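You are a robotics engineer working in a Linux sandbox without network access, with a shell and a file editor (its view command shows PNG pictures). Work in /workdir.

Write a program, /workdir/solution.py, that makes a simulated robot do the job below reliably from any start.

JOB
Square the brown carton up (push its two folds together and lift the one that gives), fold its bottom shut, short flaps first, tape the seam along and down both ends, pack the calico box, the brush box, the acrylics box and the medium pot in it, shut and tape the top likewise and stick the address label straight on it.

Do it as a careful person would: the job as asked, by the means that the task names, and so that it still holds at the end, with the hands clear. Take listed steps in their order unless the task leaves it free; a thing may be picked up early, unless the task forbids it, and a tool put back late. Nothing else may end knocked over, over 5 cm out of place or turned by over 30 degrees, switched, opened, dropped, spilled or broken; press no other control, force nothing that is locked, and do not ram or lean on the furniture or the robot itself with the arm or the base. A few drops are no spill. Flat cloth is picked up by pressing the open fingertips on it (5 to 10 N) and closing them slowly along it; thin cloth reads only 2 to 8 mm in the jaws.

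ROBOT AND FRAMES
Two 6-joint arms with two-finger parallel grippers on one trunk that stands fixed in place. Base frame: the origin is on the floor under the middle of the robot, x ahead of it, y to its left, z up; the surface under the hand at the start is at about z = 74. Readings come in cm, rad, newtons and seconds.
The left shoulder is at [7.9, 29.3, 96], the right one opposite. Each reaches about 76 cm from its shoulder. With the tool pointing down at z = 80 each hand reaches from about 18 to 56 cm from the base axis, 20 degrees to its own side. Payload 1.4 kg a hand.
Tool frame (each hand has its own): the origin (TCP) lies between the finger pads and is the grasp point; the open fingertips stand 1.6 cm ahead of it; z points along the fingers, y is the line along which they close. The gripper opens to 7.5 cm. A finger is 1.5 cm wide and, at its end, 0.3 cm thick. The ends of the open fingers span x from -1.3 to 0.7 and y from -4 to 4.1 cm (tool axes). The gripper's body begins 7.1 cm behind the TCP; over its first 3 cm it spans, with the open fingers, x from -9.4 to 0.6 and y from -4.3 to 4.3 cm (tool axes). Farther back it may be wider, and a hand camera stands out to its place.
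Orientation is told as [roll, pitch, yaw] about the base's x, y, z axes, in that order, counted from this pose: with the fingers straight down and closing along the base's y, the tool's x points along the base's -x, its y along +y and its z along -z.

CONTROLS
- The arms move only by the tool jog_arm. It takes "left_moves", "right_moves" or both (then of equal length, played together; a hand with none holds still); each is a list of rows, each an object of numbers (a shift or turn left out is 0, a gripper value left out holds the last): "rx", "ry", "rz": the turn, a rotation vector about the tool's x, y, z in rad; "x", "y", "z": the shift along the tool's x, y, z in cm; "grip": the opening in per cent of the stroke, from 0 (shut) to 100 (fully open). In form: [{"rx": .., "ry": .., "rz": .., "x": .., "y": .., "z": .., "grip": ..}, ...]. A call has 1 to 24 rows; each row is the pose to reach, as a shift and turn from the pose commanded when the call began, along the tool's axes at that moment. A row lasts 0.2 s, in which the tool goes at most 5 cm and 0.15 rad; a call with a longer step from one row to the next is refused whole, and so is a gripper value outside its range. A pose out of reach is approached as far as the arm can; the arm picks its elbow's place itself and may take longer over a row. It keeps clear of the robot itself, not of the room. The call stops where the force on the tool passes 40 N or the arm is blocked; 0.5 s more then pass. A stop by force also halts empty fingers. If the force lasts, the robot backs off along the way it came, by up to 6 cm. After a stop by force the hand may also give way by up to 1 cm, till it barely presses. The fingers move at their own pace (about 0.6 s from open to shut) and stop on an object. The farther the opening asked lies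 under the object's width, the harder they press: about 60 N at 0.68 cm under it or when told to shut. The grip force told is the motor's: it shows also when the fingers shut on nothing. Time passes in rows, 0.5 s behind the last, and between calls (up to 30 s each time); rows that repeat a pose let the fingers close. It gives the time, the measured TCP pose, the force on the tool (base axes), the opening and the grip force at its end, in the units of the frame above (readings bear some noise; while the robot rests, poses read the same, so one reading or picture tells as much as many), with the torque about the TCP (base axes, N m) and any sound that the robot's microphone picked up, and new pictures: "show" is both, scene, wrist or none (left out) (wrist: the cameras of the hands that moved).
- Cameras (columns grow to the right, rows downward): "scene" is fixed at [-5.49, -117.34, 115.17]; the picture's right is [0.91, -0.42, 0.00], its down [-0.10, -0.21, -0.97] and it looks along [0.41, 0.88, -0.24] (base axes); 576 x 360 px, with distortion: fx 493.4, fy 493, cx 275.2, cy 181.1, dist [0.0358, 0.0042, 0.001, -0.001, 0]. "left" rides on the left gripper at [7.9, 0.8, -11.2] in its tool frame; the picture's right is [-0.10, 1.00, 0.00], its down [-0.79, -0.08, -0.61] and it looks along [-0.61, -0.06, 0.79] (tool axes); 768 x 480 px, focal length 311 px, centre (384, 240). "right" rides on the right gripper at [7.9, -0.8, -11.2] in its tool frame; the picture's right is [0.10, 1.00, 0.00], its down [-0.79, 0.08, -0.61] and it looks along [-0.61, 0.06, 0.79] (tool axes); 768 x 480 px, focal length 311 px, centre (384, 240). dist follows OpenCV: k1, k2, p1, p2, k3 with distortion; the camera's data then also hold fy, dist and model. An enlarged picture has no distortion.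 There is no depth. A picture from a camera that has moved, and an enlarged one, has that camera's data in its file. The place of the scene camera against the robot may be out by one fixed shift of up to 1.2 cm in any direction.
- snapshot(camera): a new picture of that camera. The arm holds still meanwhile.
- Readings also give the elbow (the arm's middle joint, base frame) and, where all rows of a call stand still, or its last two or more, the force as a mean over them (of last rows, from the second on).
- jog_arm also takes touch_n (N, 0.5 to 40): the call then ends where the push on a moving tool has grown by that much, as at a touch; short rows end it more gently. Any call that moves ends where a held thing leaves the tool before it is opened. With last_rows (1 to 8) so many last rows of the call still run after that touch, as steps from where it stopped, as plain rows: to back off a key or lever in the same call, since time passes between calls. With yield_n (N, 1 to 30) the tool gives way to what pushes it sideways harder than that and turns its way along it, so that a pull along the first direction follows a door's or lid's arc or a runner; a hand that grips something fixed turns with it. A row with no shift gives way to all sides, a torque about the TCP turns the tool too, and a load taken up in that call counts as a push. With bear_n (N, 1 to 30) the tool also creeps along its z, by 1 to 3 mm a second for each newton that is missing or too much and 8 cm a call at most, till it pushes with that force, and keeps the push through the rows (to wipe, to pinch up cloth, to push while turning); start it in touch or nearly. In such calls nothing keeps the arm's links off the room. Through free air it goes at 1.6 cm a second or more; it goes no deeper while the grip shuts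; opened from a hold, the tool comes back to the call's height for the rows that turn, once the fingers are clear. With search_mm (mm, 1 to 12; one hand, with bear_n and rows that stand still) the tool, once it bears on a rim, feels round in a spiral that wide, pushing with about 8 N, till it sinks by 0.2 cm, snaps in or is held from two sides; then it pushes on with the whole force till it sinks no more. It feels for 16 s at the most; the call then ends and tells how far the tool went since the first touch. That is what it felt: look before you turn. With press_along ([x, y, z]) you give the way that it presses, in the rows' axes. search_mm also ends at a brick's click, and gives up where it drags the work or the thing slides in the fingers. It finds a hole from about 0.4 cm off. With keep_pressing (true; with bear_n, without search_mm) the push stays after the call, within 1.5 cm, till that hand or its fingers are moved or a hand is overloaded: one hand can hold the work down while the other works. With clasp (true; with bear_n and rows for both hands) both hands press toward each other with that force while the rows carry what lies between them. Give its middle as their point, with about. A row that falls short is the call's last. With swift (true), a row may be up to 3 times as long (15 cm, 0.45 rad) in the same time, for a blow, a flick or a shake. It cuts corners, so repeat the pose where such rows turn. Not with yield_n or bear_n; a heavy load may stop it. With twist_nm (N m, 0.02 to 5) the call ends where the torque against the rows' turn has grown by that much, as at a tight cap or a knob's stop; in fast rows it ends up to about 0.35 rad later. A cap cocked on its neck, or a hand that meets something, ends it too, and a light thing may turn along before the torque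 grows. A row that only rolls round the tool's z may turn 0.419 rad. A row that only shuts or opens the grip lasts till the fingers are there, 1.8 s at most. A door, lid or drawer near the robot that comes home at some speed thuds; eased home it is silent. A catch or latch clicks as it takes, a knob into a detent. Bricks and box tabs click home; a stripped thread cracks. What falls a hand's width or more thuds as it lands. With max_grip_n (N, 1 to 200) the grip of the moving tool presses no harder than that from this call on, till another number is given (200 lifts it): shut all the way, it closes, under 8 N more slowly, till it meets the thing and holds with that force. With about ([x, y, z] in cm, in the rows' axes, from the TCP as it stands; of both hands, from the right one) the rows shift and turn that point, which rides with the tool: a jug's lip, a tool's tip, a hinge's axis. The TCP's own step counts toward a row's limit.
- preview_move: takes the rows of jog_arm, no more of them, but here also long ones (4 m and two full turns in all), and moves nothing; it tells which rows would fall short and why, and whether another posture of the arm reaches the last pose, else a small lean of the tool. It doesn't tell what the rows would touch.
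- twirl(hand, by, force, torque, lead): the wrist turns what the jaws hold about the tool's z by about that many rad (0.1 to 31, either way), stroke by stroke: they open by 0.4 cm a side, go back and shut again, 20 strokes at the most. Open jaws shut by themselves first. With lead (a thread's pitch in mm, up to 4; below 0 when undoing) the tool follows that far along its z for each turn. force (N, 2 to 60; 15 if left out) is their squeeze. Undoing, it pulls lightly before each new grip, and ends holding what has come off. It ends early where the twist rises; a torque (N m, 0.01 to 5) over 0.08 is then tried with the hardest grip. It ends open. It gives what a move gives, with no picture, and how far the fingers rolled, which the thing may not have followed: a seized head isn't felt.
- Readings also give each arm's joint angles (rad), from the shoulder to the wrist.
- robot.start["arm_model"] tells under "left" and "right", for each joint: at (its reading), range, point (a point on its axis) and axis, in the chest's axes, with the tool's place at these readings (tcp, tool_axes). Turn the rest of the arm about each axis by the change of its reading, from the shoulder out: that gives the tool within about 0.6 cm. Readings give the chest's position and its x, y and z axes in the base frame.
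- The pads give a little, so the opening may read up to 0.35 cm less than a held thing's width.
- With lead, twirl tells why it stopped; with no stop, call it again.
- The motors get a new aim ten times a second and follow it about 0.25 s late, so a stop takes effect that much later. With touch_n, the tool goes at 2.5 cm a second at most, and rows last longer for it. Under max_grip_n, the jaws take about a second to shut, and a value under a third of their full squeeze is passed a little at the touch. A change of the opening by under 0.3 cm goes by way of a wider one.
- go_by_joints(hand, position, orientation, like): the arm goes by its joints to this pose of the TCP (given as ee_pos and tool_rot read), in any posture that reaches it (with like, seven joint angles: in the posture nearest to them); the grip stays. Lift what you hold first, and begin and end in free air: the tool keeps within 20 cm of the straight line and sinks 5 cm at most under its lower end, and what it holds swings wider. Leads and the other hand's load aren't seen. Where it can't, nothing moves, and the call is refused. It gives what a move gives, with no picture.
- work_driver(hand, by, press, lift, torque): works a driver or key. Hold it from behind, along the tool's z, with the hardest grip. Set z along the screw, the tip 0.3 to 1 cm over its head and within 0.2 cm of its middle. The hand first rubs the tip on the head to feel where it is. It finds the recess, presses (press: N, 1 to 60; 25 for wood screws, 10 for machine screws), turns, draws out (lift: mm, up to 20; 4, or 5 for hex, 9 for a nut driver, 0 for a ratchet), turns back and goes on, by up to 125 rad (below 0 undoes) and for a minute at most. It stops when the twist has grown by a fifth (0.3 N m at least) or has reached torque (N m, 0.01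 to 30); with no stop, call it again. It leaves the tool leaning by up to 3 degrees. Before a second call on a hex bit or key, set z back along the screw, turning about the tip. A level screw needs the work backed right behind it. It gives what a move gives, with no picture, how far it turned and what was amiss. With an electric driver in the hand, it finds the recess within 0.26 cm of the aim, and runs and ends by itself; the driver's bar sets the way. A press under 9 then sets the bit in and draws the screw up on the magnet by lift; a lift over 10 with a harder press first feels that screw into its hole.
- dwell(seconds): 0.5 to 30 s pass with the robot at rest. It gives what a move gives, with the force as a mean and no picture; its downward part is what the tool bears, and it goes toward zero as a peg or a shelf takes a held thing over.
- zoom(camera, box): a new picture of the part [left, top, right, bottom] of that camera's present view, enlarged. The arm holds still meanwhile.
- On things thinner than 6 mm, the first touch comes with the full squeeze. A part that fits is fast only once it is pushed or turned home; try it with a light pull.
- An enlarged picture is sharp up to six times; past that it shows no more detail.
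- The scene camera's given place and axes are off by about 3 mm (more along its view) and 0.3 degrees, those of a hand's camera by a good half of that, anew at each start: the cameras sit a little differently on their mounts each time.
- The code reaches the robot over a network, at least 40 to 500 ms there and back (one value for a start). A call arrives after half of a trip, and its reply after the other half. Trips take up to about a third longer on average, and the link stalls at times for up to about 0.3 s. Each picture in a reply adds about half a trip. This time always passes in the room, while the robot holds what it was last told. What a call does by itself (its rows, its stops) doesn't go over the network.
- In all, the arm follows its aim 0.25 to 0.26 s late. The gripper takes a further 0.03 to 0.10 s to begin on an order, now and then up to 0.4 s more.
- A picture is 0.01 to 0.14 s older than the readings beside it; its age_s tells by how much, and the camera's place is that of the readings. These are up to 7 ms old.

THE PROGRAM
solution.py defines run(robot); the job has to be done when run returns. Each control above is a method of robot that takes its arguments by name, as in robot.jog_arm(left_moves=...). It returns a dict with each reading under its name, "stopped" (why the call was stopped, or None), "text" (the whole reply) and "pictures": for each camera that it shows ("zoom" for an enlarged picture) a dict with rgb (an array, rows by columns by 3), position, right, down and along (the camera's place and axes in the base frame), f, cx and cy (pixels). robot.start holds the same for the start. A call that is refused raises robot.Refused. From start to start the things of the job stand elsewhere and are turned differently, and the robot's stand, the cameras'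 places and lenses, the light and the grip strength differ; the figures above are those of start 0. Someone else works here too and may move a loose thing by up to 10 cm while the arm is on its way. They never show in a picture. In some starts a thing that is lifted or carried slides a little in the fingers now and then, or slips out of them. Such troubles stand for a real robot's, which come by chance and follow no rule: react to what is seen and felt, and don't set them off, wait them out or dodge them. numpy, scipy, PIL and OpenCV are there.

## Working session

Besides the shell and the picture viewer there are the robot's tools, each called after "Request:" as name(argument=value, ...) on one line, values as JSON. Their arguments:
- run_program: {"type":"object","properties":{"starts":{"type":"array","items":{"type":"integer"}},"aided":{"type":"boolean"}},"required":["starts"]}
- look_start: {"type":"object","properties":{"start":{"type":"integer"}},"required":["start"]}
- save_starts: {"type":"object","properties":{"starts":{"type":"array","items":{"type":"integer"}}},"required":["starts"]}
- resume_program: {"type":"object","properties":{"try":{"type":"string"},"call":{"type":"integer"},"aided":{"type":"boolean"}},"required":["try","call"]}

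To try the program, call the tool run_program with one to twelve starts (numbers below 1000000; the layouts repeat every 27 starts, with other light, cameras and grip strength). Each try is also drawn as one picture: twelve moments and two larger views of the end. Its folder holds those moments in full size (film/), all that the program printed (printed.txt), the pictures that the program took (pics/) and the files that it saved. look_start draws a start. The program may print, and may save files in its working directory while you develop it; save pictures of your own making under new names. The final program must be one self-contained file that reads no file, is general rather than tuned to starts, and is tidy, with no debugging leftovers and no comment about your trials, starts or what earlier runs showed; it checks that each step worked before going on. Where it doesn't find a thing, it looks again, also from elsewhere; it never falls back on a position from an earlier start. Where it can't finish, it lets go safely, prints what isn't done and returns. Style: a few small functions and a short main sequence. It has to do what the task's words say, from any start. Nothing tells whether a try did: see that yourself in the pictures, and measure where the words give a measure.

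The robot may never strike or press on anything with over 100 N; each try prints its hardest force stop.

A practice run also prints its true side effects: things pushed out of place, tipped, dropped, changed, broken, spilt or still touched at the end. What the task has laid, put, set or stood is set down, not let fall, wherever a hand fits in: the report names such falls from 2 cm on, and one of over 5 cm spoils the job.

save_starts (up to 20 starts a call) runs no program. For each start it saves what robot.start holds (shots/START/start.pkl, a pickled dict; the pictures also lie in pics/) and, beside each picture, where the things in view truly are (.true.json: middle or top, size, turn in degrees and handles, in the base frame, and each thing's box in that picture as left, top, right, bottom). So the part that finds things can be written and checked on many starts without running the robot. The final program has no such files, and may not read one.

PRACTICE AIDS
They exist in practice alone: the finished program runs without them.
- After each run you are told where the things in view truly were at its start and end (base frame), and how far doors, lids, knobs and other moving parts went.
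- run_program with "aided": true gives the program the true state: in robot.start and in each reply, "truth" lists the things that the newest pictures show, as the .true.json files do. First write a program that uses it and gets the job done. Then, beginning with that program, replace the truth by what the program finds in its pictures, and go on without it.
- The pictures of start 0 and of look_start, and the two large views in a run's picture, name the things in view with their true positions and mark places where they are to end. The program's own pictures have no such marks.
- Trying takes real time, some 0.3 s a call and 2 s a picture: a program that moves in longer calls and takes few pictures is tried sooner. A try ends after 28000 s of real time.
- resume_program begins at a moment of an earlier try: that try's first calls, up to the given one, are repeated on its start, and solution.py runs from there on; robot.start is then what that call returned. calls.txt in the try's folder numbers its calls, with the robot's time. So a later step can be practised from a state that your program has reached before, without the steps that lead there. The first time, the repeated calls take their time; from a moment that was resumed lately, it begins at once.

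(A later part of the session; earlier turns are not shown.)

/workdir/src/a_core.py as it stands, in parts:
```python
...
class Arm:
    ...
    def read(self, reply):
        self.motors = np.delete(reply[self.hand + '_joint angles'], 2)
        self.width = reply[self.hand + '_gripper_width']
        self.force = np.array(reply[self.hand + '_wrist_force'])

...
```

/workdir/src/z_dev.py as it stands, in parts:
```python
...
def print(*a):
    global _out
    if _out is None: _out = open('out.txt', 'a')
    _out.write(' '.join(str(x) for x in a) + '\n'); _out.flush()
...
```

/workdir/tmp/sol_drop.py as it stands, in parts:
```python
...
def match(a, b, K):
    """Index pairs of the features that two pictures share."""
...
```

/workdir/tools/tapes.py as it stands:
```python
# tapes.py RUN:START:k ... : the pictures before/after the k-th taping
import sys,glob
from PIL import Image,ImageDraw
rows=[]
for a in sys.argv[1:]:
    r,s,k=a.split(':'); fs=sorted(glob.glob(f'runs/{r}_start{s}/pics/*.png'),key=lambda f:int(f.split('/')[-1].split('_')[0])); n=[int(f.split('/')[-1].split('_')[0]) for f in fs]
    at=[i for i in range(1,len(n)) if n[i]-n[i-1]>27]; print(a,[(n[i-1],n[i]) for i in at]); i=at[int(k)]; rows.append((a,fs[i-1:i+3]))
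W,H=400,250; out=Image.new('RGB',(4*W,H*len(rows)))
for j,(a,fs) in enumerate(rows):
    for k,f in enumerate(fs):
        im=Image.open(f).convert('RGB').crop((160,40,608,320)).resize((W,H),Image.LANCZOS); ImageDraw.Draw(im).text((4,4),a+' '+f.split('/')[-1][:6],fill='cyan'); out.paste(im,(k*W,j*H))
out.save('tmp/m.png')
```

View /workdir/tmp/m.png

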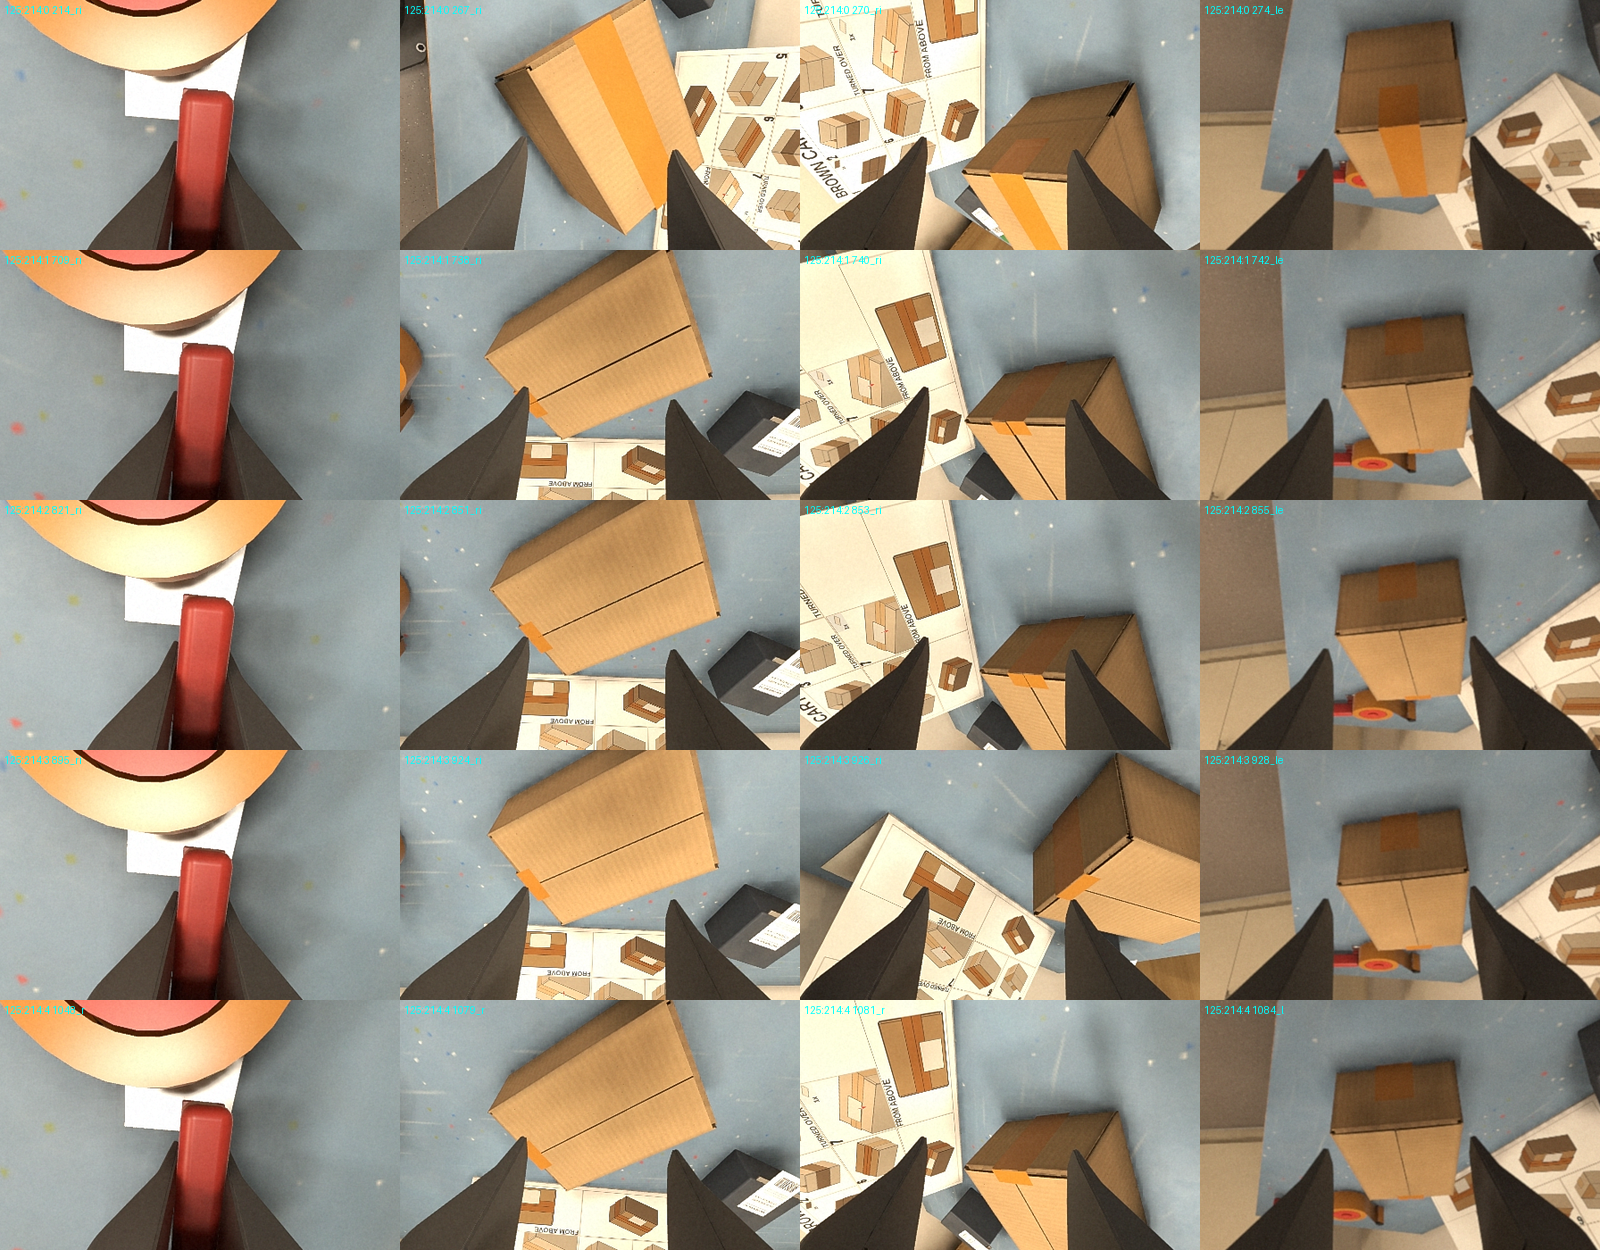

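```bash
cd /workdir && cat > tools/passes.py <<'P'
import sys
for a in sys.argv[1:]:
    L=[l.split() for l in open('runs/'+a.replace(':','_start')+'/calls.txt')]
    run=[];t0=0;print('##',a)
    for n,t,_,k,*r in L:
        t=float(t)
        if k=='snapshot':
            if len(run)>18: print(int(n)-len(run),len(run),' '.join(run))
            run=[]
        else: run.append(('' if k=='jog_arm' else 'G')+f'{t-t0:.1f}')
        t0=t
P
python3 tools/passes.py 125:214 125:190 125:191 125:210 125:196 | cut -c1-330; ./lg 124:183 170 260 150
```

```text
## 125:214
177 48 6.1 3.6 2.3 1.2 1.6 1.3 2.4 1.2 2.9 2.2 1.3 1.2 2.0 2.1 3.5 1.2 1.2 3.5 4.2 1.4 1.2 3.4 1.3 1.2 1.6 1.2 1.2 3.9 2.7 1.7 2.3 1.2 1.2 2.1 1.6 1.2 2.6 3.4 3.5 5.7 3.4 5.9 4.1 1.4 2.1 2.4 1.7 5.3
649 27 6.3 4.4 1.7 1.2 1.6 1.2 2.5 1.2 2.7 2.3 1.4 1.2 2.0 2.0 4.3 3.2 5.6 1.9 2.2 5.7 4.6 1.5 2.1 2.4 1.7 6.3 2.2
758 28 6.0 3.6 1.6 1.3 1.7 1.2 1.2 2.3 1.3 2.8 2.3 1.4 1.3 2.1 2.0 4.3 3.2 5.6 1.7 2.2 5.7 3.4 1.4 2.0 2.9 1.7 6.3 2.2
830 27 6.0 3.5 1.8 1.2 1.6 1.2 2.5 1.2 2.9 2.2 1.5 1.2 2.1 2.0 4.3 3.0 5.7 1.6 2.2 5.7 3.4 1.4 2.1 2.4 1.6 6.4 2.2
908 26 6.1 4.0 1.8 1.4 1.7 2.6 1.3 2.8 2.3 1.4 1.2 2.1 2.0 4.4 3.0 5.7 1.5 2.3 5.6 4.0 1.5 2.1 2.4 1.7 6.3 2.2
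980 29 6.0 4.3 1.6 1.2 1.7 1.2 2.5 1.5 2.8 2.3 1.4 1.3 2.3 2.0 4.3 3.3 5.7 1.7 2.3 5.7 4.0 1.2 G1.0 1.4 2.0 2.2 1.6 6.3 2.3
## 125:190
187 43 5.9 3.6 2.0 1.2 1.4 1.0 2.2 1.0 2.6 2.0 1.2 1.0 1.9 2.0 3.0 1.2 3.0 4.0 1.0 1.0 3.3 1.8 1.0 3.6 2.4 1.9 1.7 2.0 1.6 1.4 2.2 1.0 3.2 3.5 5.1 3.4 5.5 4.0 1.3 1.8 1.8 1.4 5.3
470 29 5.9 3.5 1.4 1.0 1.4 1.4 2.1 1.2 1.0 1.0 2.4 2.1 1.2 1.1 2.0 1.8 3.2 2.2 5.6 1.4 2.0 5.5 3.2 1.3 1.8 2.0 1.4 5.6 1.0
548 27 6.1 3.9 1.4 1.0 1.5 1.2 2.0 1.3 1.0 2.4 2.1 1.0 1.6 1.8 3.4 2.3 5.4 1.2 1.9 5.5 3.6 1.2 1.8 2.2 1.5 5.6 1.0
622 48 5.7 3.6 1.6 1.0 1.5 1.2 2.0 1.2 1.0 2.4 2.0 1.1 1.0 1.8 1.8 3.2 1.2 1.2 3.1 3.8 1.2 1.0 3.0 1.2 1.1 1.4 1.2 1.0 3.7 2.5 1.9 1.6 2.0 1.6 1.4 2.5 3.8 5.5 0.8 3.0 5.7 3.4 1.5 1.8 2.3 1.4 5.7 1.0
727 50 5.8 3.8 1.4 1.1 1.4 1.3 2.0 1.2 2.5 2.0 1.1 1.0 1.9 1.8 3.2 1.2 1.0 3.1 3.8 1.0 1.0 3.0 1.0 1.0 1.1 1.3 1.3 1.2 3.5 2.6 1.9 2.2 1.7 2.0 1.6 1.4 2.2 3.2 3.1 5.4 0.8 3.4 5.6 4.1 1.6 1.9 2.2 1.4 5.6 1.0
788 20 4.7 1.0 1.0 2.4 2.4 4.0 5.5 1.0 1.1 1.0 2.8 2.8 1.2 2.8 3.2 3.4 3.9 2.0 5.5 1.2
## 125:191
192 37 6.2 4.5 2.1 1.1 1.5 2.5 2.7 2.1 1.0 1.7 1.9 3.5 1.3 3.3 4.2 3.5 1.9 1.1 1.0 3.7 2.6 1.5 2.1 1.3 1.0 1.9 1.5 3.9 5.1 2.7 5.6 4.9 1.4 1.8 2.3 1.5 5.1
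276 38 6.2 4.5 1.9 1.2 1.5 2.5 2.6 2.1 1.1 1.6 1.9 3.5 1.3 3.3 4.1 3.5 1.9 1.1 1.1 3.7 2.6 1.4 2.1 1.3 1.1 1.9 1.5 3.7 5.6 0.8 2.7 5.6 4.6 1.4 1.9 2.1 1.4 5.3
426 39 5.9 5.3 2.1 1.1 1.5 2.4 2.8 2.0 1.1 1.7 1.9 3.5 1.3 3.3 4.1 3.5 1.1 1.1 1.5 1.1 1.1 3.7 2.6 1.4 1.9 1.5 1.1 2.1 1.5 3.7 5.1 2.7 5.8 5.5 1.3 1.9 2.1 1.5 5.3
511 36 5.9 4.5 1.8 1.1 1.5 2.5 2.7 2.1 1.7 1.8 3.3 1.1 3.3 4.1 3.5 1.8 1.1 1.1 3.7 2.5 1.6 2.0 1.5 1.1 1.9 1.5 3.7 5.2 2.8 5.6 4.7 1.4 1.9 1.9 1.5 5.5
594 39 6.0 4.7 2.0 1.2 1.4 2.6 2.6 2.1 1.7 1.9 3.3 3.4 4.3 3.6 1.0 1.1 1.1 1.5 1.1 1.1 3.7 2.5 2.0 1.7 1.9 1.4 1.3 2.1 1.5 4.2 5.0 2.7 5.6 4.7 1.6 1.9 1.9 1.5 5.1
680 47 5.9 4.2 2.1 1.1 1.7 1.1 2.3 1.1 2.9 2.1 1.1 1.0 1.9 1.9 3.5 1.3 1.3 3.4 3.9 1.2 1.2 3.1 1.0 1.3 1.1 1.5 1.3 1.1 3.7 2.5 2.0 2.2 1.6 2.1 1.1 1.7 1.5 3.5 5.5 3.1 5.7 4.3 1.4 1.9 2.4 1.5 5.1
## 125:210
210 41 6.1 4.0 2.1 1.2 1.7 1.2 2.9 2.8 2.2 1.3 1.6 2.0 3.5 3.5 4.2 3.7 2.0 1.3 3.8 2.7 1.7 2.4 1.4 1.9 1.6 1.3 1.2 2.2 1.5 1.2 3.4 3.5 5.5 3.6 5.7 4.3 1.5 2.0 2.5 1.6 5.3
307 35 6.1 3.6 2.4 1.2 1.6 2.7 2.8 2.3 1.9 2.0 3.3 3.2 4.5 3.6 1.2 1.9 1.2 3.9 2.6 1.6 2.3 1.8 1.7 2.4 3.4 3.6 5.5 3.4 5.7 4.1 1.5 2.2 2.5 1.6 5.7
577 39 6.1 3.4 1.7 1.2 1.7 2.6 2.9 2.2 1.2 1.7 2.0 3.5 3.4 4.2 3.7 2.0 3.9 2.6 1.7 2.2 1.4 1.9 1.6 1.3 2.2 1.2 3.5 3.5 5.6 1.1 3.6 5.7 3.9 1.5 2.4 2.5 1.6 5.9 2.2
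626 19 4.8 1.2 2.4 2.9 4.2 5.1 1.3 1.2 1.2 3.1 3.0 1.5 3.0 3.5 3.6 4.1 2.2 5.8 2.3
## 125:196
153 44 5.8 3.6 2.0 1.0 1.4 0.9 1.0 2.0 1.0 0.9 2.6 2.0 1.0 1.5 1.8 3.1 1.0 0.9 3.3 3.8 1.0 0.9 3.2 0.9 1.0 1.6 1.0 3.6 2.4 1.4 2.1 1.6 1.4 2.1 4.0 5.2 2.8 5.5 3.8 1.2 2.0 2.2 1.3 5.0
488 27 5.9 3.3 1.4 1.0 1.3 1.0 2.2 1.1 1.0 2.6 2.0 0.9 1.0 1.8 1.8 3.2 2.1 5.4 1.2 2.0 5.4 3.4 1.4 1.8 2.1 1.4 5.4
[171] pinch 0.31 l d.1,.1,-.9 F-5,-0,3 | C-.1,.4 y-0 W90 F 86 2 85 36
[174] first l d.2,0,-.7 F-7,0,-1 r d.2,1.5,-.2 F0,-2,-6 | C-.1,.3 y0 W90 F 90 2 90 90
[175] 77 l d.1,.2,-.2 F-1,-1,-1 r d.2,.9,-.2 F-0,-1,-7 | C-.1,-.2 y0 W90 F 90 77 90 90
[177] open l d.0,.1,-.9 F-4,-1,2 | C-.1,-.2 y0 W90 F 90 38 90 90
[178] off l d.5,.6,.4 F-3,-1,1 | C-.1,-.2 y0
[183] find carton  s0.86 46.0,-14.7,-42.0,91.2 92,37,92,92 err -.2,-.1,-.9,.9 90 F 90 38 90 90
   tip 5.9,-1.2,.1
[186] 52 l d.1,-.6,-.5 F-1,1,-3 | C.1,.1 y1 W90 F 90 59 90 90
[187] 90 l d.2,.1,.1 F1,-0,-7 r d.2,.7,-.3 F-0,-1,-6 | C.1,0 y1 W90 F 90 88 90 90
[192] find carton  s0.69 46.1,-14.6,-42.0,90.2 97,91,102,91 err .0,.2,-.8,.0 90 F 90 88 90 90
   tip 1.0,-2.3,.2
== checkpoint fold1 at call 192, 478 s, real 523
[194] find tape g  s0.86 56.7,-50.7,42.4
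[196] find tape g  s0.88 56.9,-51.2,41.5  err .0,-.4,-.5
[202] find tape g  s0.75 56.9,-51.2,43.2  err -.2,-.3,1.2
[205] 14.5,-5.0,8.0 r d-.6,-.3,-1.2 F-0,-1,2 | C.1,-.1 y1 W90 F 90 89 90 90
[206] 12.6,-5.0,5.0 r d.1,-.5,-1.2 F-1,-0,1 | C.1,-.1 y1
[207] 12.7,-5.0,5.0,-5.0,0.0 r d-.1,-.2,-1.2 F-5,-1,2 | C.1,-.1 y1
[208] 12.7,-4.3,5.0,-5.0,0.0 r d-.1,-.3,-1.3 F-5,-1,2 | C.1,-.1 y1
[209] 12.7,-3.9,5.0,-5.0,0.0 r d-.1,-.2,-1.3 F-5,-1,2 | C.1,-.1 y1
[210] 12.6,-0.8,5.0,-5.0,0.0 r d0,-.3,-1.3 F-5,-1,2 | C.1,-.1 y1 <rip>
[211] 12.6,-0.0,5.0,-5.0,0.0 r d0,-.2,-.9 F-5,-0,1 | C.1,-.1 y1 <rip>
[212] 12.6,2.4,2.0 r d-.4,-.3,-.7 F-0,-0,1 | C.1,-.1 y1 W90 F 90 88 90 90
[213] 8.9,2.3,.0,.0,.0 r d.3,.2,-.5 F-0,-0,2 | C.1,-.1 y1
[214] 8.7,2.6,.0,.0,.0 r d-.1,.2,-.8 F-0,-1,2 | C.1,-.1 y1
[215] 9.0,1.0,.0 r d-.2,.8,.8 F0,0,-1 | C.1,-.1 y1 W90 F 90 89 90 90
[216] 8.8,1.8,.0,-.3,-7.0 r d-.3,.3,-.1 F-1,-0,-7 | C.1,-.1 y1 W90 F 90 90 90 90
[217] 5.7,1.7,10.0,-0.5,-7.0 r d.5,.3,-.1 F-1,-0,-6 | C.1,-.1 y1
[218] 5.4,1.7,10.0,-0.5,-7.0 r d1.3,.2,-.1 F-1,-0,-5 | C.1,-.1 y1
[219] 4.8,1.7,10.0,-0.5,-7.0 r d1.0,.3,0 F-1,-0,-6 | C.1,-.1 y1
[221] -2.0,1.7,25.0,-0.8,-7.5 r d.5,.0,-.1 F-1,-0,-6 | C.1,.4 y1 W90 F 90 90 90 53 <snap>
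[222] -7.5,1.6,38.0,-0.8,-7.5 r d.6,.1,0 F-1,0,-7 | C.0,.4 y1
[223] -7.9,1.6,38.0,-0.8,-7.5 r d.9,.1,-.1 F-2,-1,-6 | C.0,.4 y1
[224] -8.2,1.6,38.0,-0.8,-7.5 r d1.1,.1,-.1 F-3,-2,-6 | C.0,.4 y1
[225] -9.6,1.5,42.0,-0.8,-7.5 r d.9,.0,0 F-2,-1,-6 | C.0,.4 y1
[226] -10.1,1.5,42.0,-0.8,-7.5 r d1.1,0,0 F-3,-2,-6 | C.0,.4 y1
[227] -10.5,1.5,42.0,-0.8,-7.5 r d.8,.0,0 F-3,-1,-7 | C.0,.4 y1
[228] -13.5,1.4,47.0 r d-.1,0,-.8 F-2,-1,2 | C.8,.6 y-0 W90 F 87 52 87 52
   [230] !! stopped in row 4 (left hand): blocked (hand on something outside)
[230] brace l d.3,.2,.4 F-0,1,2 | C1.7,-2.1 y0 W90 F 88 58 87 52
[231] brace l d.3,.3,.2 F-3,-0,-12 | C1.7,-2.1 y0 W90 F 88 58 88 52
[232] -13.8,-2.0,47.0,0.0,0.0 r d-.2,.2,-.1 F-1,-1,-0 | C1.7,-2.1 y0
[233] -12.5,-2.2,47.0 r d-.2,.4,.2 F-1,-0,-0 | C1.7,-2.1 y0
[234] -12.7,-1.7,47.0,6.0,0.0 r d1.1,-.3,.3 F2,-3,2 | C1.7,-2.1 y0
[235] -11.6,-5.6,47.0,6.0,0.0 r d.0,.3,.1 F5,0,-2 | C1.7,-2.1 y0
[237] -14.0,-5.0,28.0 r d-.7,.6,.4 F-0,0,-1 | C1.8,-2.1 y1 W90 F 89 73 89 52
[240] 20.0,3.0,10.0 r d.7,-.3,-.2 F-1,1,-1 | C1.4,-2.3 y2 W90 F 87 52 ? 52
[248] find carton  s0.84 45.7,-17.5,-41.0,89.1 97,91,106,77 err .1,-.2,-.5,-.8 90 F 87 52 87 52
tape 30,36,32,38,64,60,53,51,51,45,24,49,13,13,1,2,2
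[254] find carton  s0.77 45.4,-17.4,-40.4,89.3 89,54,87,51 err -.2,-.1,.0,-.6 90 F 87 52 87 52
Mishap: the tape does not cover the seam and both ends.
   at [254] close_carton
```

```bash
cd /workdir && python3 - <<'P'
import glob,re
for f in sorted(glob.glob('runs/1[12]*_start*/out.txt')):
    L=open(f).read().split('\n'); top=False
    for i,l in enumerate(L):
        if 'checkpoint pack' in l or 'stand3' in l or 'fold3' in l: top=True
        if re.match(r'\[\d+\] 5\.7,.*10\.0,-0\.5,-7',l) and top:
            pre=[x for x in L[i-7:i+4] if re.match(r'\[\d+\] (8\.|9\.|5\.|4\.|3\.|7\.|10\.)',x)]
            print(f.split('/')[1],' | '.join(re.sub(r'\[\d+\] ([^,]*,[^,]*)\S* r (d\S+) (F\S+).*',r'\1 \2',x) for x in pre))
P
```

```text
110_start10 9.6,2.3 d.1,-.2,.4 | 9.7,1.0 d-.1,-.2,.8 | 9.6,1.8 d-1.2,-.8,-.6 | 5.7,1.2 d-.3,-.7,-.1
110_start33 9.6,2.3 d-1.2,1.2,-1.1 | 10.3,3.0 d-.8,.7,-1.0 | 9.7,1.0 d-.6,1.7,0 | 9.1,1.0 d-.3,1.6,-.2 | 5.7,0.7 d.4,1.7,-.3
110_start43 9.7,2.8 d-.5,-.6,-1.3 | 10.3,3.1 d-.7,-.8,-.7 | 9.7,1.0 d.4,-.1,.2 | 10.1,1.2 d-.4,.1,.0 | 5.7,1.2 d.9,-.1,-.2 | 5.2,1.2 d1.6,-.1,-.2 | 4.6,1.2 d.9,-.1,-.2
110_start67 9.6,2.3 d-.3,-.4,-.8 | 9.8,2.8 d-.4,-.5,-.6 | 9.7,1.0 d-.1,.3,.1 | 9.6,1.1 d.0,.3,0 | 5.7,1.1 d.9,0,-.1 | 5.2,1.1 d1.5,-.1,-.1 | 4.6,1.1 d1.1,-.1,-.1
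110_start74 9.6,2.3 d.1,-.6,-.8 | 9.5,2.8 d0,-.7,-1.1 | 9.6,3.1 d.0,-.6,-.8 | 9.7,1.0 d-.2,-.2,.1 | 9.5,1.1 d.1,0,.1 | 5.7,1.2 d1.3,-.1,.1 | 4.9,1.2 d1.5,-.2,.1 | 4.5,1.2 d1.2,-.2,.0
111_start104 9.6,2.3 d-.4,-.4,-.9 | 9.9,2.8 d-1.1,-.5,-1.0 | 10.3,3.1 d-.7,-.5,-.4 | 9.7,1.0 d.2,.1,.3 | 9.9,1.3 d-.6,.1,-.2 | 5.7,1.1 d.8,-.2,.0 | 5.2,1.1 d1.6,-.3,.0 | 4.6,1.1 d1.0,-.2,.0
111_start107 9.6,2.3 d-.3,-.4,-.6 | 9.8,2.6 d-1.0,-.5,-1.0 | 10.3,3.0 d-.5,-.4,-.5 | 9.7,1.0 d-.1,.0,.3 | 9.6,1.3 d-.3,.0,-.2 | 5.7,1.1 d1.0,-.2,0 | 5.1,1.1 d1.3,-.2,.0 | 4.7,1.1 d1.0,-.2,.0
111_start81 9.5,2.8 d-.3,-.4,-1.2 | 9.8,3.3 d-.8,-.3,-.7 | 10.1,3.1 d-.4,-.5,-.6 | 9.7,1.0 d.5,.0,0 | 10.2,1.0 d-.4,.2,.0 | 5.7,1.0 d1.4,0,-.1 | 4.8,1.0 d1.4,0,.0 | 4.5,1.0 d1.1,.1,-.1
111_start83 9.6,2.3 d-.3,.1,.1 | 9.7,1.0 d-.4,.1,.3 | 9.3,1.3 d-.3,-.2,-.5 | 5.7,0.9 d.2,-.2,.1
111_start84 9.6,2.3 d-.1,-.5,-.9 | 9.7,2.8 d-.6,-.6,-1.2 | 9.7,1.0 d.4,.3,.4 | 10.1,1.4 d2.9,-2.4,-3.0 | 5.7,-1.6 d6.5,-3.0,-1.9
111_start84 9.6,2.3 d1.8,1.0,-.8 | 8.5,2.8 d1.8,1.2,-.6 | 8.1,2.9 d1.7,1.0,-.8 | 9.7,1.0 d2.0,1.2,-.2 | 5.7,-3.2 d6.4,-1.5,-2.2
111_start84 9.6,2.3 d.2,-.6,-.7 | 9.5,2.7 d.2,-.7,-.7 | 9.7,1.0 d.2,-.1,.2 | 9.9,1.2 d-.2,.1,-.2 | 5.7,1.0 d1.4,-.2,.3 | 4.8,1.0 d1.4,-.2,.3 | 4.5,1.0 d1.4,-.2,.3
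111_start85 9.6,2.3 d.1,-.8,-.9 | 9.5,2.8 d-.1,-1.0,-1.1 | 9.7,3.2 d-.6,-.8,-1.0 | 9.7,1.0 d.6,-.4,.3 | 10.3,1.3 d-.2,-.1,.2 | 5.7,1.5 d1.2,-.3,-.1 | 5.0,1.5 d1.4,-.3,-.1 | 4.6,1.5 d1.2,-.3,-.1
111_start85 9.6,2.3 d.2,-.4,-.9 | 9.5,2.8 d.0,-.4,-.9 | 9.7,1.0 d-.1,-.1,-.1 | 9.6,.9 d-.1,.3,.3 | 5.7,1.1 d.5,-.1,.0 | 5.4,1.1 d1.3,-.1,0 | 4.8,1.1 d.8,-.1,-.1
111_start89 9.4,2.8 d-.3,-.8,-1.4 | 9.7,3.3 d-.7,-.6,-.6 | 10.1,3.0 d-.8,-.8,-.3 | 9.7,1.0 d.4,-.2,0 | 10.1,1.0 d-.3,-.1,0 | 5.7,0.9 d1.3,-.3,0 | 4.9,0.9 d1.6,-.3,.0 | 4.5,0.9 d1.2,-.3,0
111_start93 9.6,2.3 d.2,-.5,-.8 | 9.5,2.8 d-.2,-.5,-.8 | 9.7,1.0 d-.3,-.2,.1 | 9.4,1.1 d-.1,-.1,-.1 | 5.7,1.0 d1.3,-.2,0 | 4.9,1.0 d1.5,-.2,0 | 4.5,1.0 d1.2,-.1,0
114_start113 9.6,2.3 d-.4,.3,.0 | 9.7,1.0 d-.5,.3,.1 | 9.2,1.1 d-.5,.1,.0 | 5.7,1.1 d-.1,-.1,-.1
114_start114 9.6,2.3 d-.6,-.3,-.2 | 9.7,1.0 d.1,.0,.6 | 9.8,1.6 d-.6,-.3,-.1 | 5.7,1.5 d-.2,-.2,-.1
114_start117 9.6,2.3 d-.2,-.3,-.7 | 9.7,2.7 d-.7,-.3,-.8 | 10.0,3.0 d-.2,-.3,-.2 | 9.9,2.7 d0,-.6,-.3 | 9.7,1.0 d.2,-.3,-.1 | 9.9,.9 d-.1,-.2,.2 | 5.7,1.1 d1.8,.1,0 | 4.6,1.1 d1.0,.1,.0
114_start117 9.6,2.3 d.1,-.4,-.9 | 9.5,2.8 d0,-.5,-1.3 | 9.6,3.3 d0,-.4,-.9 | 9.7,1.0 d-.2,.1,-.2 | 9.5,.8 d.1,.4,.2 | 5.7,0.9 d1.9,.1,.2 | 4.6,0.9 d1.1,.1,.0
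114_start117 9.6,2.3 d-.1,-.5,-.8 | 9.6,2.8 d-.3,-.5,-1.2 | 9.8,3.2 d-.5,-.3,-.6 | 9.7,1.0 d-.2,0,.0 | 9.5,1.0 d0,.1,.1 | 5.7,1.1 d2.0,.1,.1 | 4.5,1.1 d.9,.2,.2
114_start118 9.6,2.3 d-.3,-.3,-.7 | 9.8,2.7 d-.9,-.5,-1.0 | 10.2,3.1 d-.4,-.7,-.4 | 9.7,1.0 d0,-.2,.1 | 9.7,1.1 d-.4,-.1,-.1 | 5.7,1.0 d.6,-.2,0 | 5.3,1.0 d1.1,-.3,-.1 | 4.9,1.0 d1.2,-.3,0
114_start119 9.6,2.3 d-.2,-.6,-.5 | 9.7,2.6 d-.8,-.7,-1.0 | 10.1,3.0 d-.5,-.8,-.4 | 9.7,1.0 d.1,-.1,.2 | 9.8,1.2 d-.1,0,0 | 5.7,1.2 d.9,-.1,.1 | 5.2,1.2 d1.4,-.2,.0 | 4.6,1.2 d1.0,-.3,.1
114_start122 9.6,2.3 d-.2,-.4,-.8 | 9.7,2.8 d-.6,-.5,-1.0 | 10.0,3.1 d-.5,-.5,-.6 | 9.7,1.0 d.3,.1,.1 | 5.7,1.1 d.9,-.1,.1 | 5.2,1.1 d1.7,-.1,.1 | 4.5,1.1 d1.0,0,.0
114_start123 9.6,2.3 d-.4,-.4,-.6 | 9.9,2.6 d-.8,-.5,-.7 | 10.2,2.8 d-.7,-.4,-.4 | 9.7,1.0 d.0,-.2,.2 | 9.7,1.2 d-.3,-.3,-.1 | 5.7,1.1 d1.1,-.2,.1 | 5.0,1.1 d1.3,-.3,.0 | 4.6,1.1 d.9,-.3,.1
114_start124 9.6,2.3 d.6,1.4,-1.0 | 9.2,2.9 d-.2,.9,-1.6 | 9.6,3.5 d-1.0,.5,-1.6 | 10.2,3.7 d-.4,.2,-1.7 | 9.7,1.0 d.5,1.5,.0 | 10.2,1.0 d0,1.5,.2 | 5.7,1.3 d1.9,1.5,-.2 | 4.5,1.3 d1.5,1.3,-.2
114_start129 9.6,2.3 d-.7,.2,-.3 | 10.0,2.5 d-.8,-.2,-.4 | 9.7,1.0 d-.5,.1,.1 | 9.2,1.1 d-.4,.2,.1 | 5.7,1.2 d.2,.4,.0
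114_start129 9.6,2.3 d-.4,.0,-.4 | 9.7,1.0 d-.6,.4,.1 | 9.1,1.1 d-.5,.2,.0 | 5.7,1.1 d.3,.3,0
114_start129 9.6,2.3 d-.8,.0,-.4 | 10.1,2.6 d-.5,-.4,-.4 | 9.7,1.0 d-.4,.5,.2 | 9.3,1.2 d-.6,.1,-.1 | 5.7,1.1 d-.2,.2,.1
114_start130 9.6,2.3 d-.2,-.5,-.9 | 9.7,2.8 d-.5,-.5,-1.1 | 9.7,1.0 d-.2,.1,-.1 | 9.5,.9 d.2,.2,0 | 5.7,0.8 d.9,0,0 | 5.2,0.8 d1.8,.0,.1 | 4.4,0.8 d1.3,.1,.1
118_start132 8.9,2.3 d-.4,-.3,-.8 | 9.1,2.8 d-.9,-.4,-.8 | 9.5,3.0 d-.7,-.4,-.4 | 9.0,1.0 d.2,.0,.2 | 9.2,1.2 d-.6,.0,-.1 | 5.7,1.0 d1.2,-.1,.0 | 5.0,1.0 d1.5,-.1,.1 | 4.5,1.0 d1.0,.0,.1
118_start133 8.9,2.3 d.0,-.6,-.8 | 8.9,2.8 d-.2,-.7,-.9 | 9.0,1.0 d-.1,-.1,.2 | 8.9,1.2 d-.3,-.1,-.1 | 5.7,1.0 d1.0,-.1,.1 | 5.1,1.0 d1.4,-.1,.1 | 4.6,1.0 d1.2,-.1,.2
118_start136 8.9,2.3 d-.5,-.5,-.8 | 9.2,2.8 d-1.0,-.4,-.6 | 9.6,2.8 d-.5,-.6,-.5 | 9.0,1.0 d.0,-.1,.0 | 9.0,1.0 d-.2,.0,.2 | 5.7,1.2 d.9,-.2,-.3 | 5.2,1.2 d1.5,-.1,-.2 | 4.6,1.2 d.8,-.2,-.2
118_start137 8.9,2.3 d0,-.5,-1.1 | 8.9,2.9 d-.2,-.5,-1.0 | 9.0,1.0 d.2,0,-.1 | 9.2,.9 d-.2,.2,0 | 5.7,0.9 d1.0,-.1,.2 | 5.1,0.9 d1.5,-.1,.2 | 4.6,0.9 d1.3,.0,.2
118_start137 8.9,2.3 d.3,-.6,-.9 | 8.7,2.8 d.1,-.8,-1.3 | 8.8,3.3 d.0,-.6,-.8 | 9.0,1.0 d.1,-.4,-.5 | 9.1,.5 d.2,0,.3 | 5.7,0.8 d1.2,-.1,.1 | 5.0,0.8 d1.7,-.2,.2 | 4.4,0.8 d1.4,-.1,.1
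118_start138 8.9,2.3 d-.4,1.0,-.5 | 9.0,1.0 d-.3,1.9,.7 | 8.7,1.7 d-.3,1.7,-.2 | 5.7,1.5 d1.3,.8,0 | 4.9,1.5 d1.1,.9,.0
118_start142 9.0,2.6 d-.5,-1.0,-1.0 | 9.2,3.0 d-.7,-.8,-.2 | 9.4,2.7 d-.6,-1.1,.2 | 9.0,1.0 d.4,-.6,.6 | 9.4,1.6 d-.5,-.8,-.1 | 5.7,1.5 d.7,-.9,-.1 | 5.3,1.5 d1.1,-.8,.0 | 4.9,1.5 d.7,-.8,.0
118_start148 8.9,2.3 d.3,-.4,-.7 | 8.7,2.7 d-.3,-.4,-.5 | 9.0,1.0 d-.2,.1,.5 | 8.8,1.5 d0,.1,-.2 | 5.7,1.3 d1.2,0,.1 | 5.0,1.3 d1.5,0,.1 | 4.5,1.3 d1.0,-.1,0
118_start151 8.9,2.3 d-.2,.8,-1.0 | 9.0,2.9 d-.7,.7,-1.6 | 9.4,3.5 d-.8,.2,-1.0 | 9.0,1.0 d.2,1.2,.2 | 9.2,1.2 d-.2,1.2,.1 | 5.7,1.3 d1.5,1.3,.0 | 4.8,1.3 d1.4,1.0,0 | 4.5,1.3 d1.2,1.2,-.1
118_start156 8.9,2.3 d-.4,-.5,-.8 | 9.1,2.8 d-.8,-.6,-.9 | 9.5,3.0 d-.6,-.8,-.5 | 9.0,1.0 d.1,.1,.3 | 9.1,1.3 d-.4,-.1,-.2 | 5.7,1.1 d1.2,-.4,-.1 | 5.0,1.1 d1.4,-.3,0 | 4.6,1.1 d1.2,-.4,0
```

```bash
cd /workdir && sed -n '/^class Gun/,/^class Label/p' src/e_things.py; sed -n '/^def choose_stands/,/^def make_room/p' src/g_square.py; ls -d runs/*_start2 runs/*_start83 runs/*_start137
```

```text
class Gun(Thing):
    ROLLER = np.array([14.15, -5.05, 2.75])
    weight, grip_force, slack = 4.0, 200, 3.6

    def __init__(self, values=(55, -45, 0), quarters=0):
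        """A fall may leave it rolled by some quarter turns about its handle."""
        height, pitch = ((2.9, 0), (6.85, 22), (2.5, 2), (2.9, 7))[quarters]
        self.rest = shift(0, -1.7, height) @ turn('y', -pitch) @ turn('x', -90 * quarters) @ shift(0, 1.7, -2.9)
        handle = block((-15.35, -6.3 if quarters else -3.4), (-2.8, -0.6), (1.1, 4.7))
        roll, roller = drum(3.7, 1.0, 5.3, (0.3, 5.3)), drum(*self.ROLLER[:2], 1.25, (0.3, 5.3))
        shown = ([drum(3.7, 1.0, 3.6, (5.2, 5.4))], [roller, roll], [roll[roll[:, 1] > 0.5]], [roll])[quarters]
        super().__init__('tape gun', ['red', 'tape'][:1 + quarters], [apply(self.rest, part) for part in [handle] + shown],
                         360, values)
        self.quarters, self.widths = quarters, (2.3, 3.6)[quarters % 2]

    def bulk(self):
        return [apply(self.rest, part) for part in (block((-15.35, -3.4), (-2.8, -0.6), (1.1, 4.7)),
                                                    drum(3.7, 1.0, 5.3, (0, 5.8)), block((6, 15.4), (-6.3, -1), (0, 5.4)))]

    def slices(self):
        return [(solid[:, 2].mean(), [solid]) for solid in self.solids] if self.quarters else super().slices()

    def find(self, views, reach, least=0.6):
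        """It takes three views to be sure that it has fallen on another side."""
        if len(views) < 4 and reach > (6 if self.quarters else 12):
            supports = [max(support for _, support in Gun(self.values, k).fits(views, reach)) for k in range(4)]
            quarters = np.argmax(supports) * (max(supports) > 0.4)
            if quarters not in (0, self.quarters) and len(views) < 3:
                return False
            self.__init__(self.values, quarters)
        return super().find(views, reach, least / (1.5 if self.quarters else 1))

    def grasp(self, bearing=0, along=0, lean=0, side=0):
        return shift(along - 5.5, -1.7, 2.6) @ turn('y', -lean) @ turn('z', bearing) @ DOWN

    def styles(self):
        options = itertools.product([-4] if self.quarters else (-0.5, -2, -4), range(20, 56, 5))
        return {(0, along, lean): abs(lean - 30) / 15 - along for along, lean in options}

    @staticmethod
    def swivelled(place, by):
        """Its place after a turn about its heavy end."""
        return np.r_[apply(on_table(*place) @ shift(4) @ turn('z', by), [-4, 0, 0])[:2], place[2] + by]


class Label(Thing):
def choose_stands(bench):
    """Where the carton is to stand bottom up, and where upright: the left wrist then needs more room from the body."""
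    first, upright = next(bench.places(space((-6, 16), (-7, 12)), (45.7, -15, -42), [0], [bench.label]), None), Carton()
    require(first is not None, 'there is no room to stand the carton')
    upright.values = np.r_[first + 2 * toward(first[2], 0), 90, np.zeros(4), UPRIGHT]
    lack = max(5.9 - bench.rig.left.body_room(astride(upright, LEFT, 78)), 0)
    return first, upright.values[:3] + [lack, 0, 0]


def make_room(bench):
runs/007_start2
runs/073_start2
runs/111_start83
runs/118_start137
```

```bash
cd /workdir && python3 - <<'P'
import glob,re
for f in sorted(glob.glob('runs/11[1-9]_start*/out.txt')+glob.glob('runs/12*_start*/out.txt')):
    L=open(f).read().split('\n'); top=False; s=int(f.split('start')[1].split('/')[0])
    if not (s%27==2 or f[5:8]>='118'): continue
    for i,l in enumerate(L):
        if 'checkpoint pack' in l or 'stand3' in l or 'fold3' in l: top=True
        if re.match(r'\[\d+\] -13\.8,-2\.0,47',l):
            pre=[x for x in L[i:i+12] if re.match(r'\[\d+\] -1\d.*,47',x)]
            print(s,'T' if top else 'B',' | '.join(re.sub(r'\[\d+\] ([^,]*,[^,]*)\S* r (d\S+) (F\S+) \| (\S*).*',r'\1 \2',x) for x in pre), re.findall(r'C\S+',pre[0]),re.findall(r'C\S+',pre[-1]))
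P
python3 tools/tapes.py 125:191:0 125:191:1 125:191:5 125:210:0 | head -1
```

```text
83 B -13.8,-2.0 d.5,-.3,-.1 | -14.1,-2.0 d.6,-.4,-.3 | -12.5,-2.2 d-.9,1.0,.5 | -13.4,-1.7 d1.8,-1.2,.2 | -11.6,-5.6 d2.0,-1.4,.3 ['C.4,.5'] ['C4.5,.5']
83 T -13.8,-2.0 d-.1,0,.0 | -12.5,-2.2 d-1.3,.9,.0 | -13.8,-1.7 d.3,.1,.6 | -13.5,-5.6 d2.0,-1.5,.1 ['C.3,.3'] ['C2.5,.1']
132 B -13.8,-2.0 d.3,-.4,-.4 | -12.5,-2.2 d-1.1,.5,-.2 | -13.6,-1.7 d1.3,-1.2,-.4 | -12.3,-5.6 d2.0,-1.8,-.2 ['C.1,.4'] ['C3.3,.2']
132 T -13.8,-2.0 d.1,-.4,-.6 | -13.9,-1.7 d.3,-.5,-.5 | -12.5,-2.2 d-1.2,.7,-.2 | -13.7,-1.7 d.2,-.2,-.1 | -13.5,-5.6 d.8,-.9,-.3 ['C-.1,.2'] ['C.6,.1']
133 B -13.8,-2.0 d.3,-.3,-.6 | -14.0,-1.6 d.3,-.4,-.7 | -12.5,-2.2 d-.9,.4,-.3 | -13.4,-1.7 d.1,-.3,-.6 | -13.4,-1.3 d.3,-.5,-.8 | -13.1,-5.6 d.0,-.2,-.1 ['C.1,.0'] ['C.1,.0']
133 T -13.8,-2.0 d-.1,-.3,-.5 | -12.5,-2.2 d-1.4,.7,-.2 | -13.9,-1.7 d.2,-.5,0 | -13.7,-5.6 d.1,-.4,-.3 ['C.2,.3'] ['C.2,.3']
135 B -13.8,-2.0 d.4,0,0 | -12.5,-2.2 d-.9,.9,.3 | -13.4,-1.7 d.3,.1,.3 | -13.2,-5.6 d.5,.1,.5 | -13.2,-5.9 d.5,.2,.6 ['C-.5,.6'] ['C.0,.5']
136 B -13.8,-2.0 d-.1,-.2,-.5 | -12.5,-2.2 d-1.0,.6,0 | -13.5,-1.7 d1.0,-.5,.3 | -12.5,-5.6 d1.2,-1.0,.1 ['C-.3,.5'] ['C1.7,.4']
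136 T -13.8,-2.0 d.1,.0,.0 | -12.5,-2.2 d-1.3,1.0,-.1 | -13.8,-1.7 d.4,.3,.8 | -13.4,-5.6 d.9,-.2,.6 | -13.4,-5.9 d.8,-.2,.6 ['C-.1,.4'] ['C.6,.4']
137 B -13.8,-2.0 d.4,-.7,-.4 | -12.5,-2.2 d-.7,.2,-.3 | -13.2,-1.7 d1.3,-1.3,-.2 | -11.9,-5.6 d1.9,-1.7,-.3 ['C.5,.7'] ['C3.4,.5']
137 T -13.8,-2.0 d-.1,-.4,-.6 | -13.7,-1.7 d-.1,-.4,-.3 | -12.5,-2.2 d-1.4,.8,-.1 | -13.9,-1.7 d.1,-.2,-.1 | -13.8,-5.6 d1.2,-1.3,-.3 ['C.2,.6'] ['C1.1,.4']
137 T -13.8,-2.0 d.2,-.1,-.1 | -12.5,-2.2 d-1.1,1.2,.4 | -13.6,-1.7 d1.2,-.5,.8 | -12.4,-5.6 d1.3,-.8,.2 ['C.2,.6'] ['C2.4,.3']
138 B -13.8,-2.0 d.4,-.5,-.5 | -14.1,-1.7 d.5,-.7,-.8 | -14.2,-1.4 d.5,-.7,-1.0 | -12.5,-2.2 d-.9,.3,-.3 | -13.4,-1.7 d.6,-1.0,-.8 | -13.4,-1.2 d1.1,-1.2,-.6 | -12.3,-5.6 d.9,-1.0,-.5 ['C0,.3'] ['C1.7,.1']
138 T -13.8,-2.0 d-.1,.1,-.4 | -12.5,-2.2 d-1.3,1.1,.3 | -13.8,-1.7 d.9,-.5,.4 | -12.9,-5.6 d1.2,-1.0,.0 ['C.1,-.3'] ['C2.1,-.4']
142 B -13.8,-2.0 d.2,-.2,-.5 | -13.9,-1.7 d.3,-.4,-.8 | -12.5,-2.2 d-1.2,.6,-.1 | -13.7,-1.7 d.3,-.3,-.4 | -13.5,-5.6 d.0,.0,0 ['C-.4,.2'] ['C-.4,.2']
142 T -13.8,-2.0 d-.2,-.8,-.4 | -12.5,-2.2 d-1.2,-.1,-.5 | -13.7,-1.7 d.4,-1.0,.0 | -13.3,-5.6 d.1,-1.0,.1 ['C.1,.2'] ['C.1,.2']
144 B -13.8,-2.0 d.3,-.5,-.5 | -12.5,-2.2 d-1.2,.6,-.4 | -13.7,-1.7 d.3,-.5,-.5 | -13.7,-1.4 d.3,-.6,-.8 | -13.7,-1.1 d.4,-.7,-.6 | -13.2,-5.6 d.8,-.9,-.3 ['C-.4,0'] ['C.6,-.1']
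148 B -13.8,-2.0 d.5,-.5,-.4 | -12.5,-2.2 d-.9,.4,-.4 | -13.4,-1.7 d.8,-.7,-.5 | -13.4,-1.4 d.8,-.8,-.8 | -12.6,-5.6 d1.4,-1.2,-.5 ['C0,.5'] ['C1.9,.4']
148 T -13.8,-2.0 d.1,-.4,-.4 | -12.5,-2.2 d-1.3,.7,-.4 | -13.8,-1.7 d.4,-.4,-.4 | -13.4,-5.6 d1.1,-1.3,-.3 ['C.0,-.1'] ['C1.3,-.1']
151 B -13.8,-2.0 d-.1,-.2,-.6 | -13.8,-1.6 d-.2,-.2,-.7 | -12.5,-2.2 d-1.0,.5,-.2 | -13.5,-1.7 d.3,-.2,-.1 | -13.2,-5.6 d.6,-.3,.0 ['C-.2,.5'] ['C.4,.5']
151 T -13.8,-2.0 d.0,-.3,-1.6 | -13.8,-1.0 d0,-.2,-1.0 | -12.5,-2.2 d-1.2,.5,-1.5 | -13.7,-1.7 d.3,-.2,-.8 | -13.7,-1.2 d.3,-.2,-.6 | -13.4,-5.6 d1.2,-1.1,-1.1 ['C-.2,-.2'] ['C1.1,-.3']
156 B -13.8,-2.0 d.2,-.3,-.5 | -13.9,-1.7 d.6,-.8,-1.0 | -14.2,-1.2 d.2,-.6,-.8 | -12.5,-2.2 d-.8,.3,-.4 | -13.3,-1.7 d1.3,-1.1,-.5 | -12.0,-5.6 d1.4,-1.2,0 ['C-.1,.3'] ['C2.4,.2']
156 T -13.8,-2.0 d.2,-.7,-.6 | -13.9,-1.7 d.1,-.6,-.4 | -12.5,-2.2 d-.9,.4,-.3 | -13.4,-1.7 d.2,-.5,-.2 | -13.2,-5.6 d.8,-1.2,-.4 ['C-.1,.1'] ['C.5,.0']
183 B -13.8,-2.0 d-.2,.2,-.1 | -12.5,-2.2 d-.2,.4,.2 | -12.7,-1.7 d1.1,-.3,.3 | -11.6,-5.6 d.0,.3,.1 ['C1.7,-2.1'] ['C1.7,-2.1']
125:191:0 [(229, 270), (320, 361), (477, 519), (566, 604), (651, 693), (740, 789)]
```

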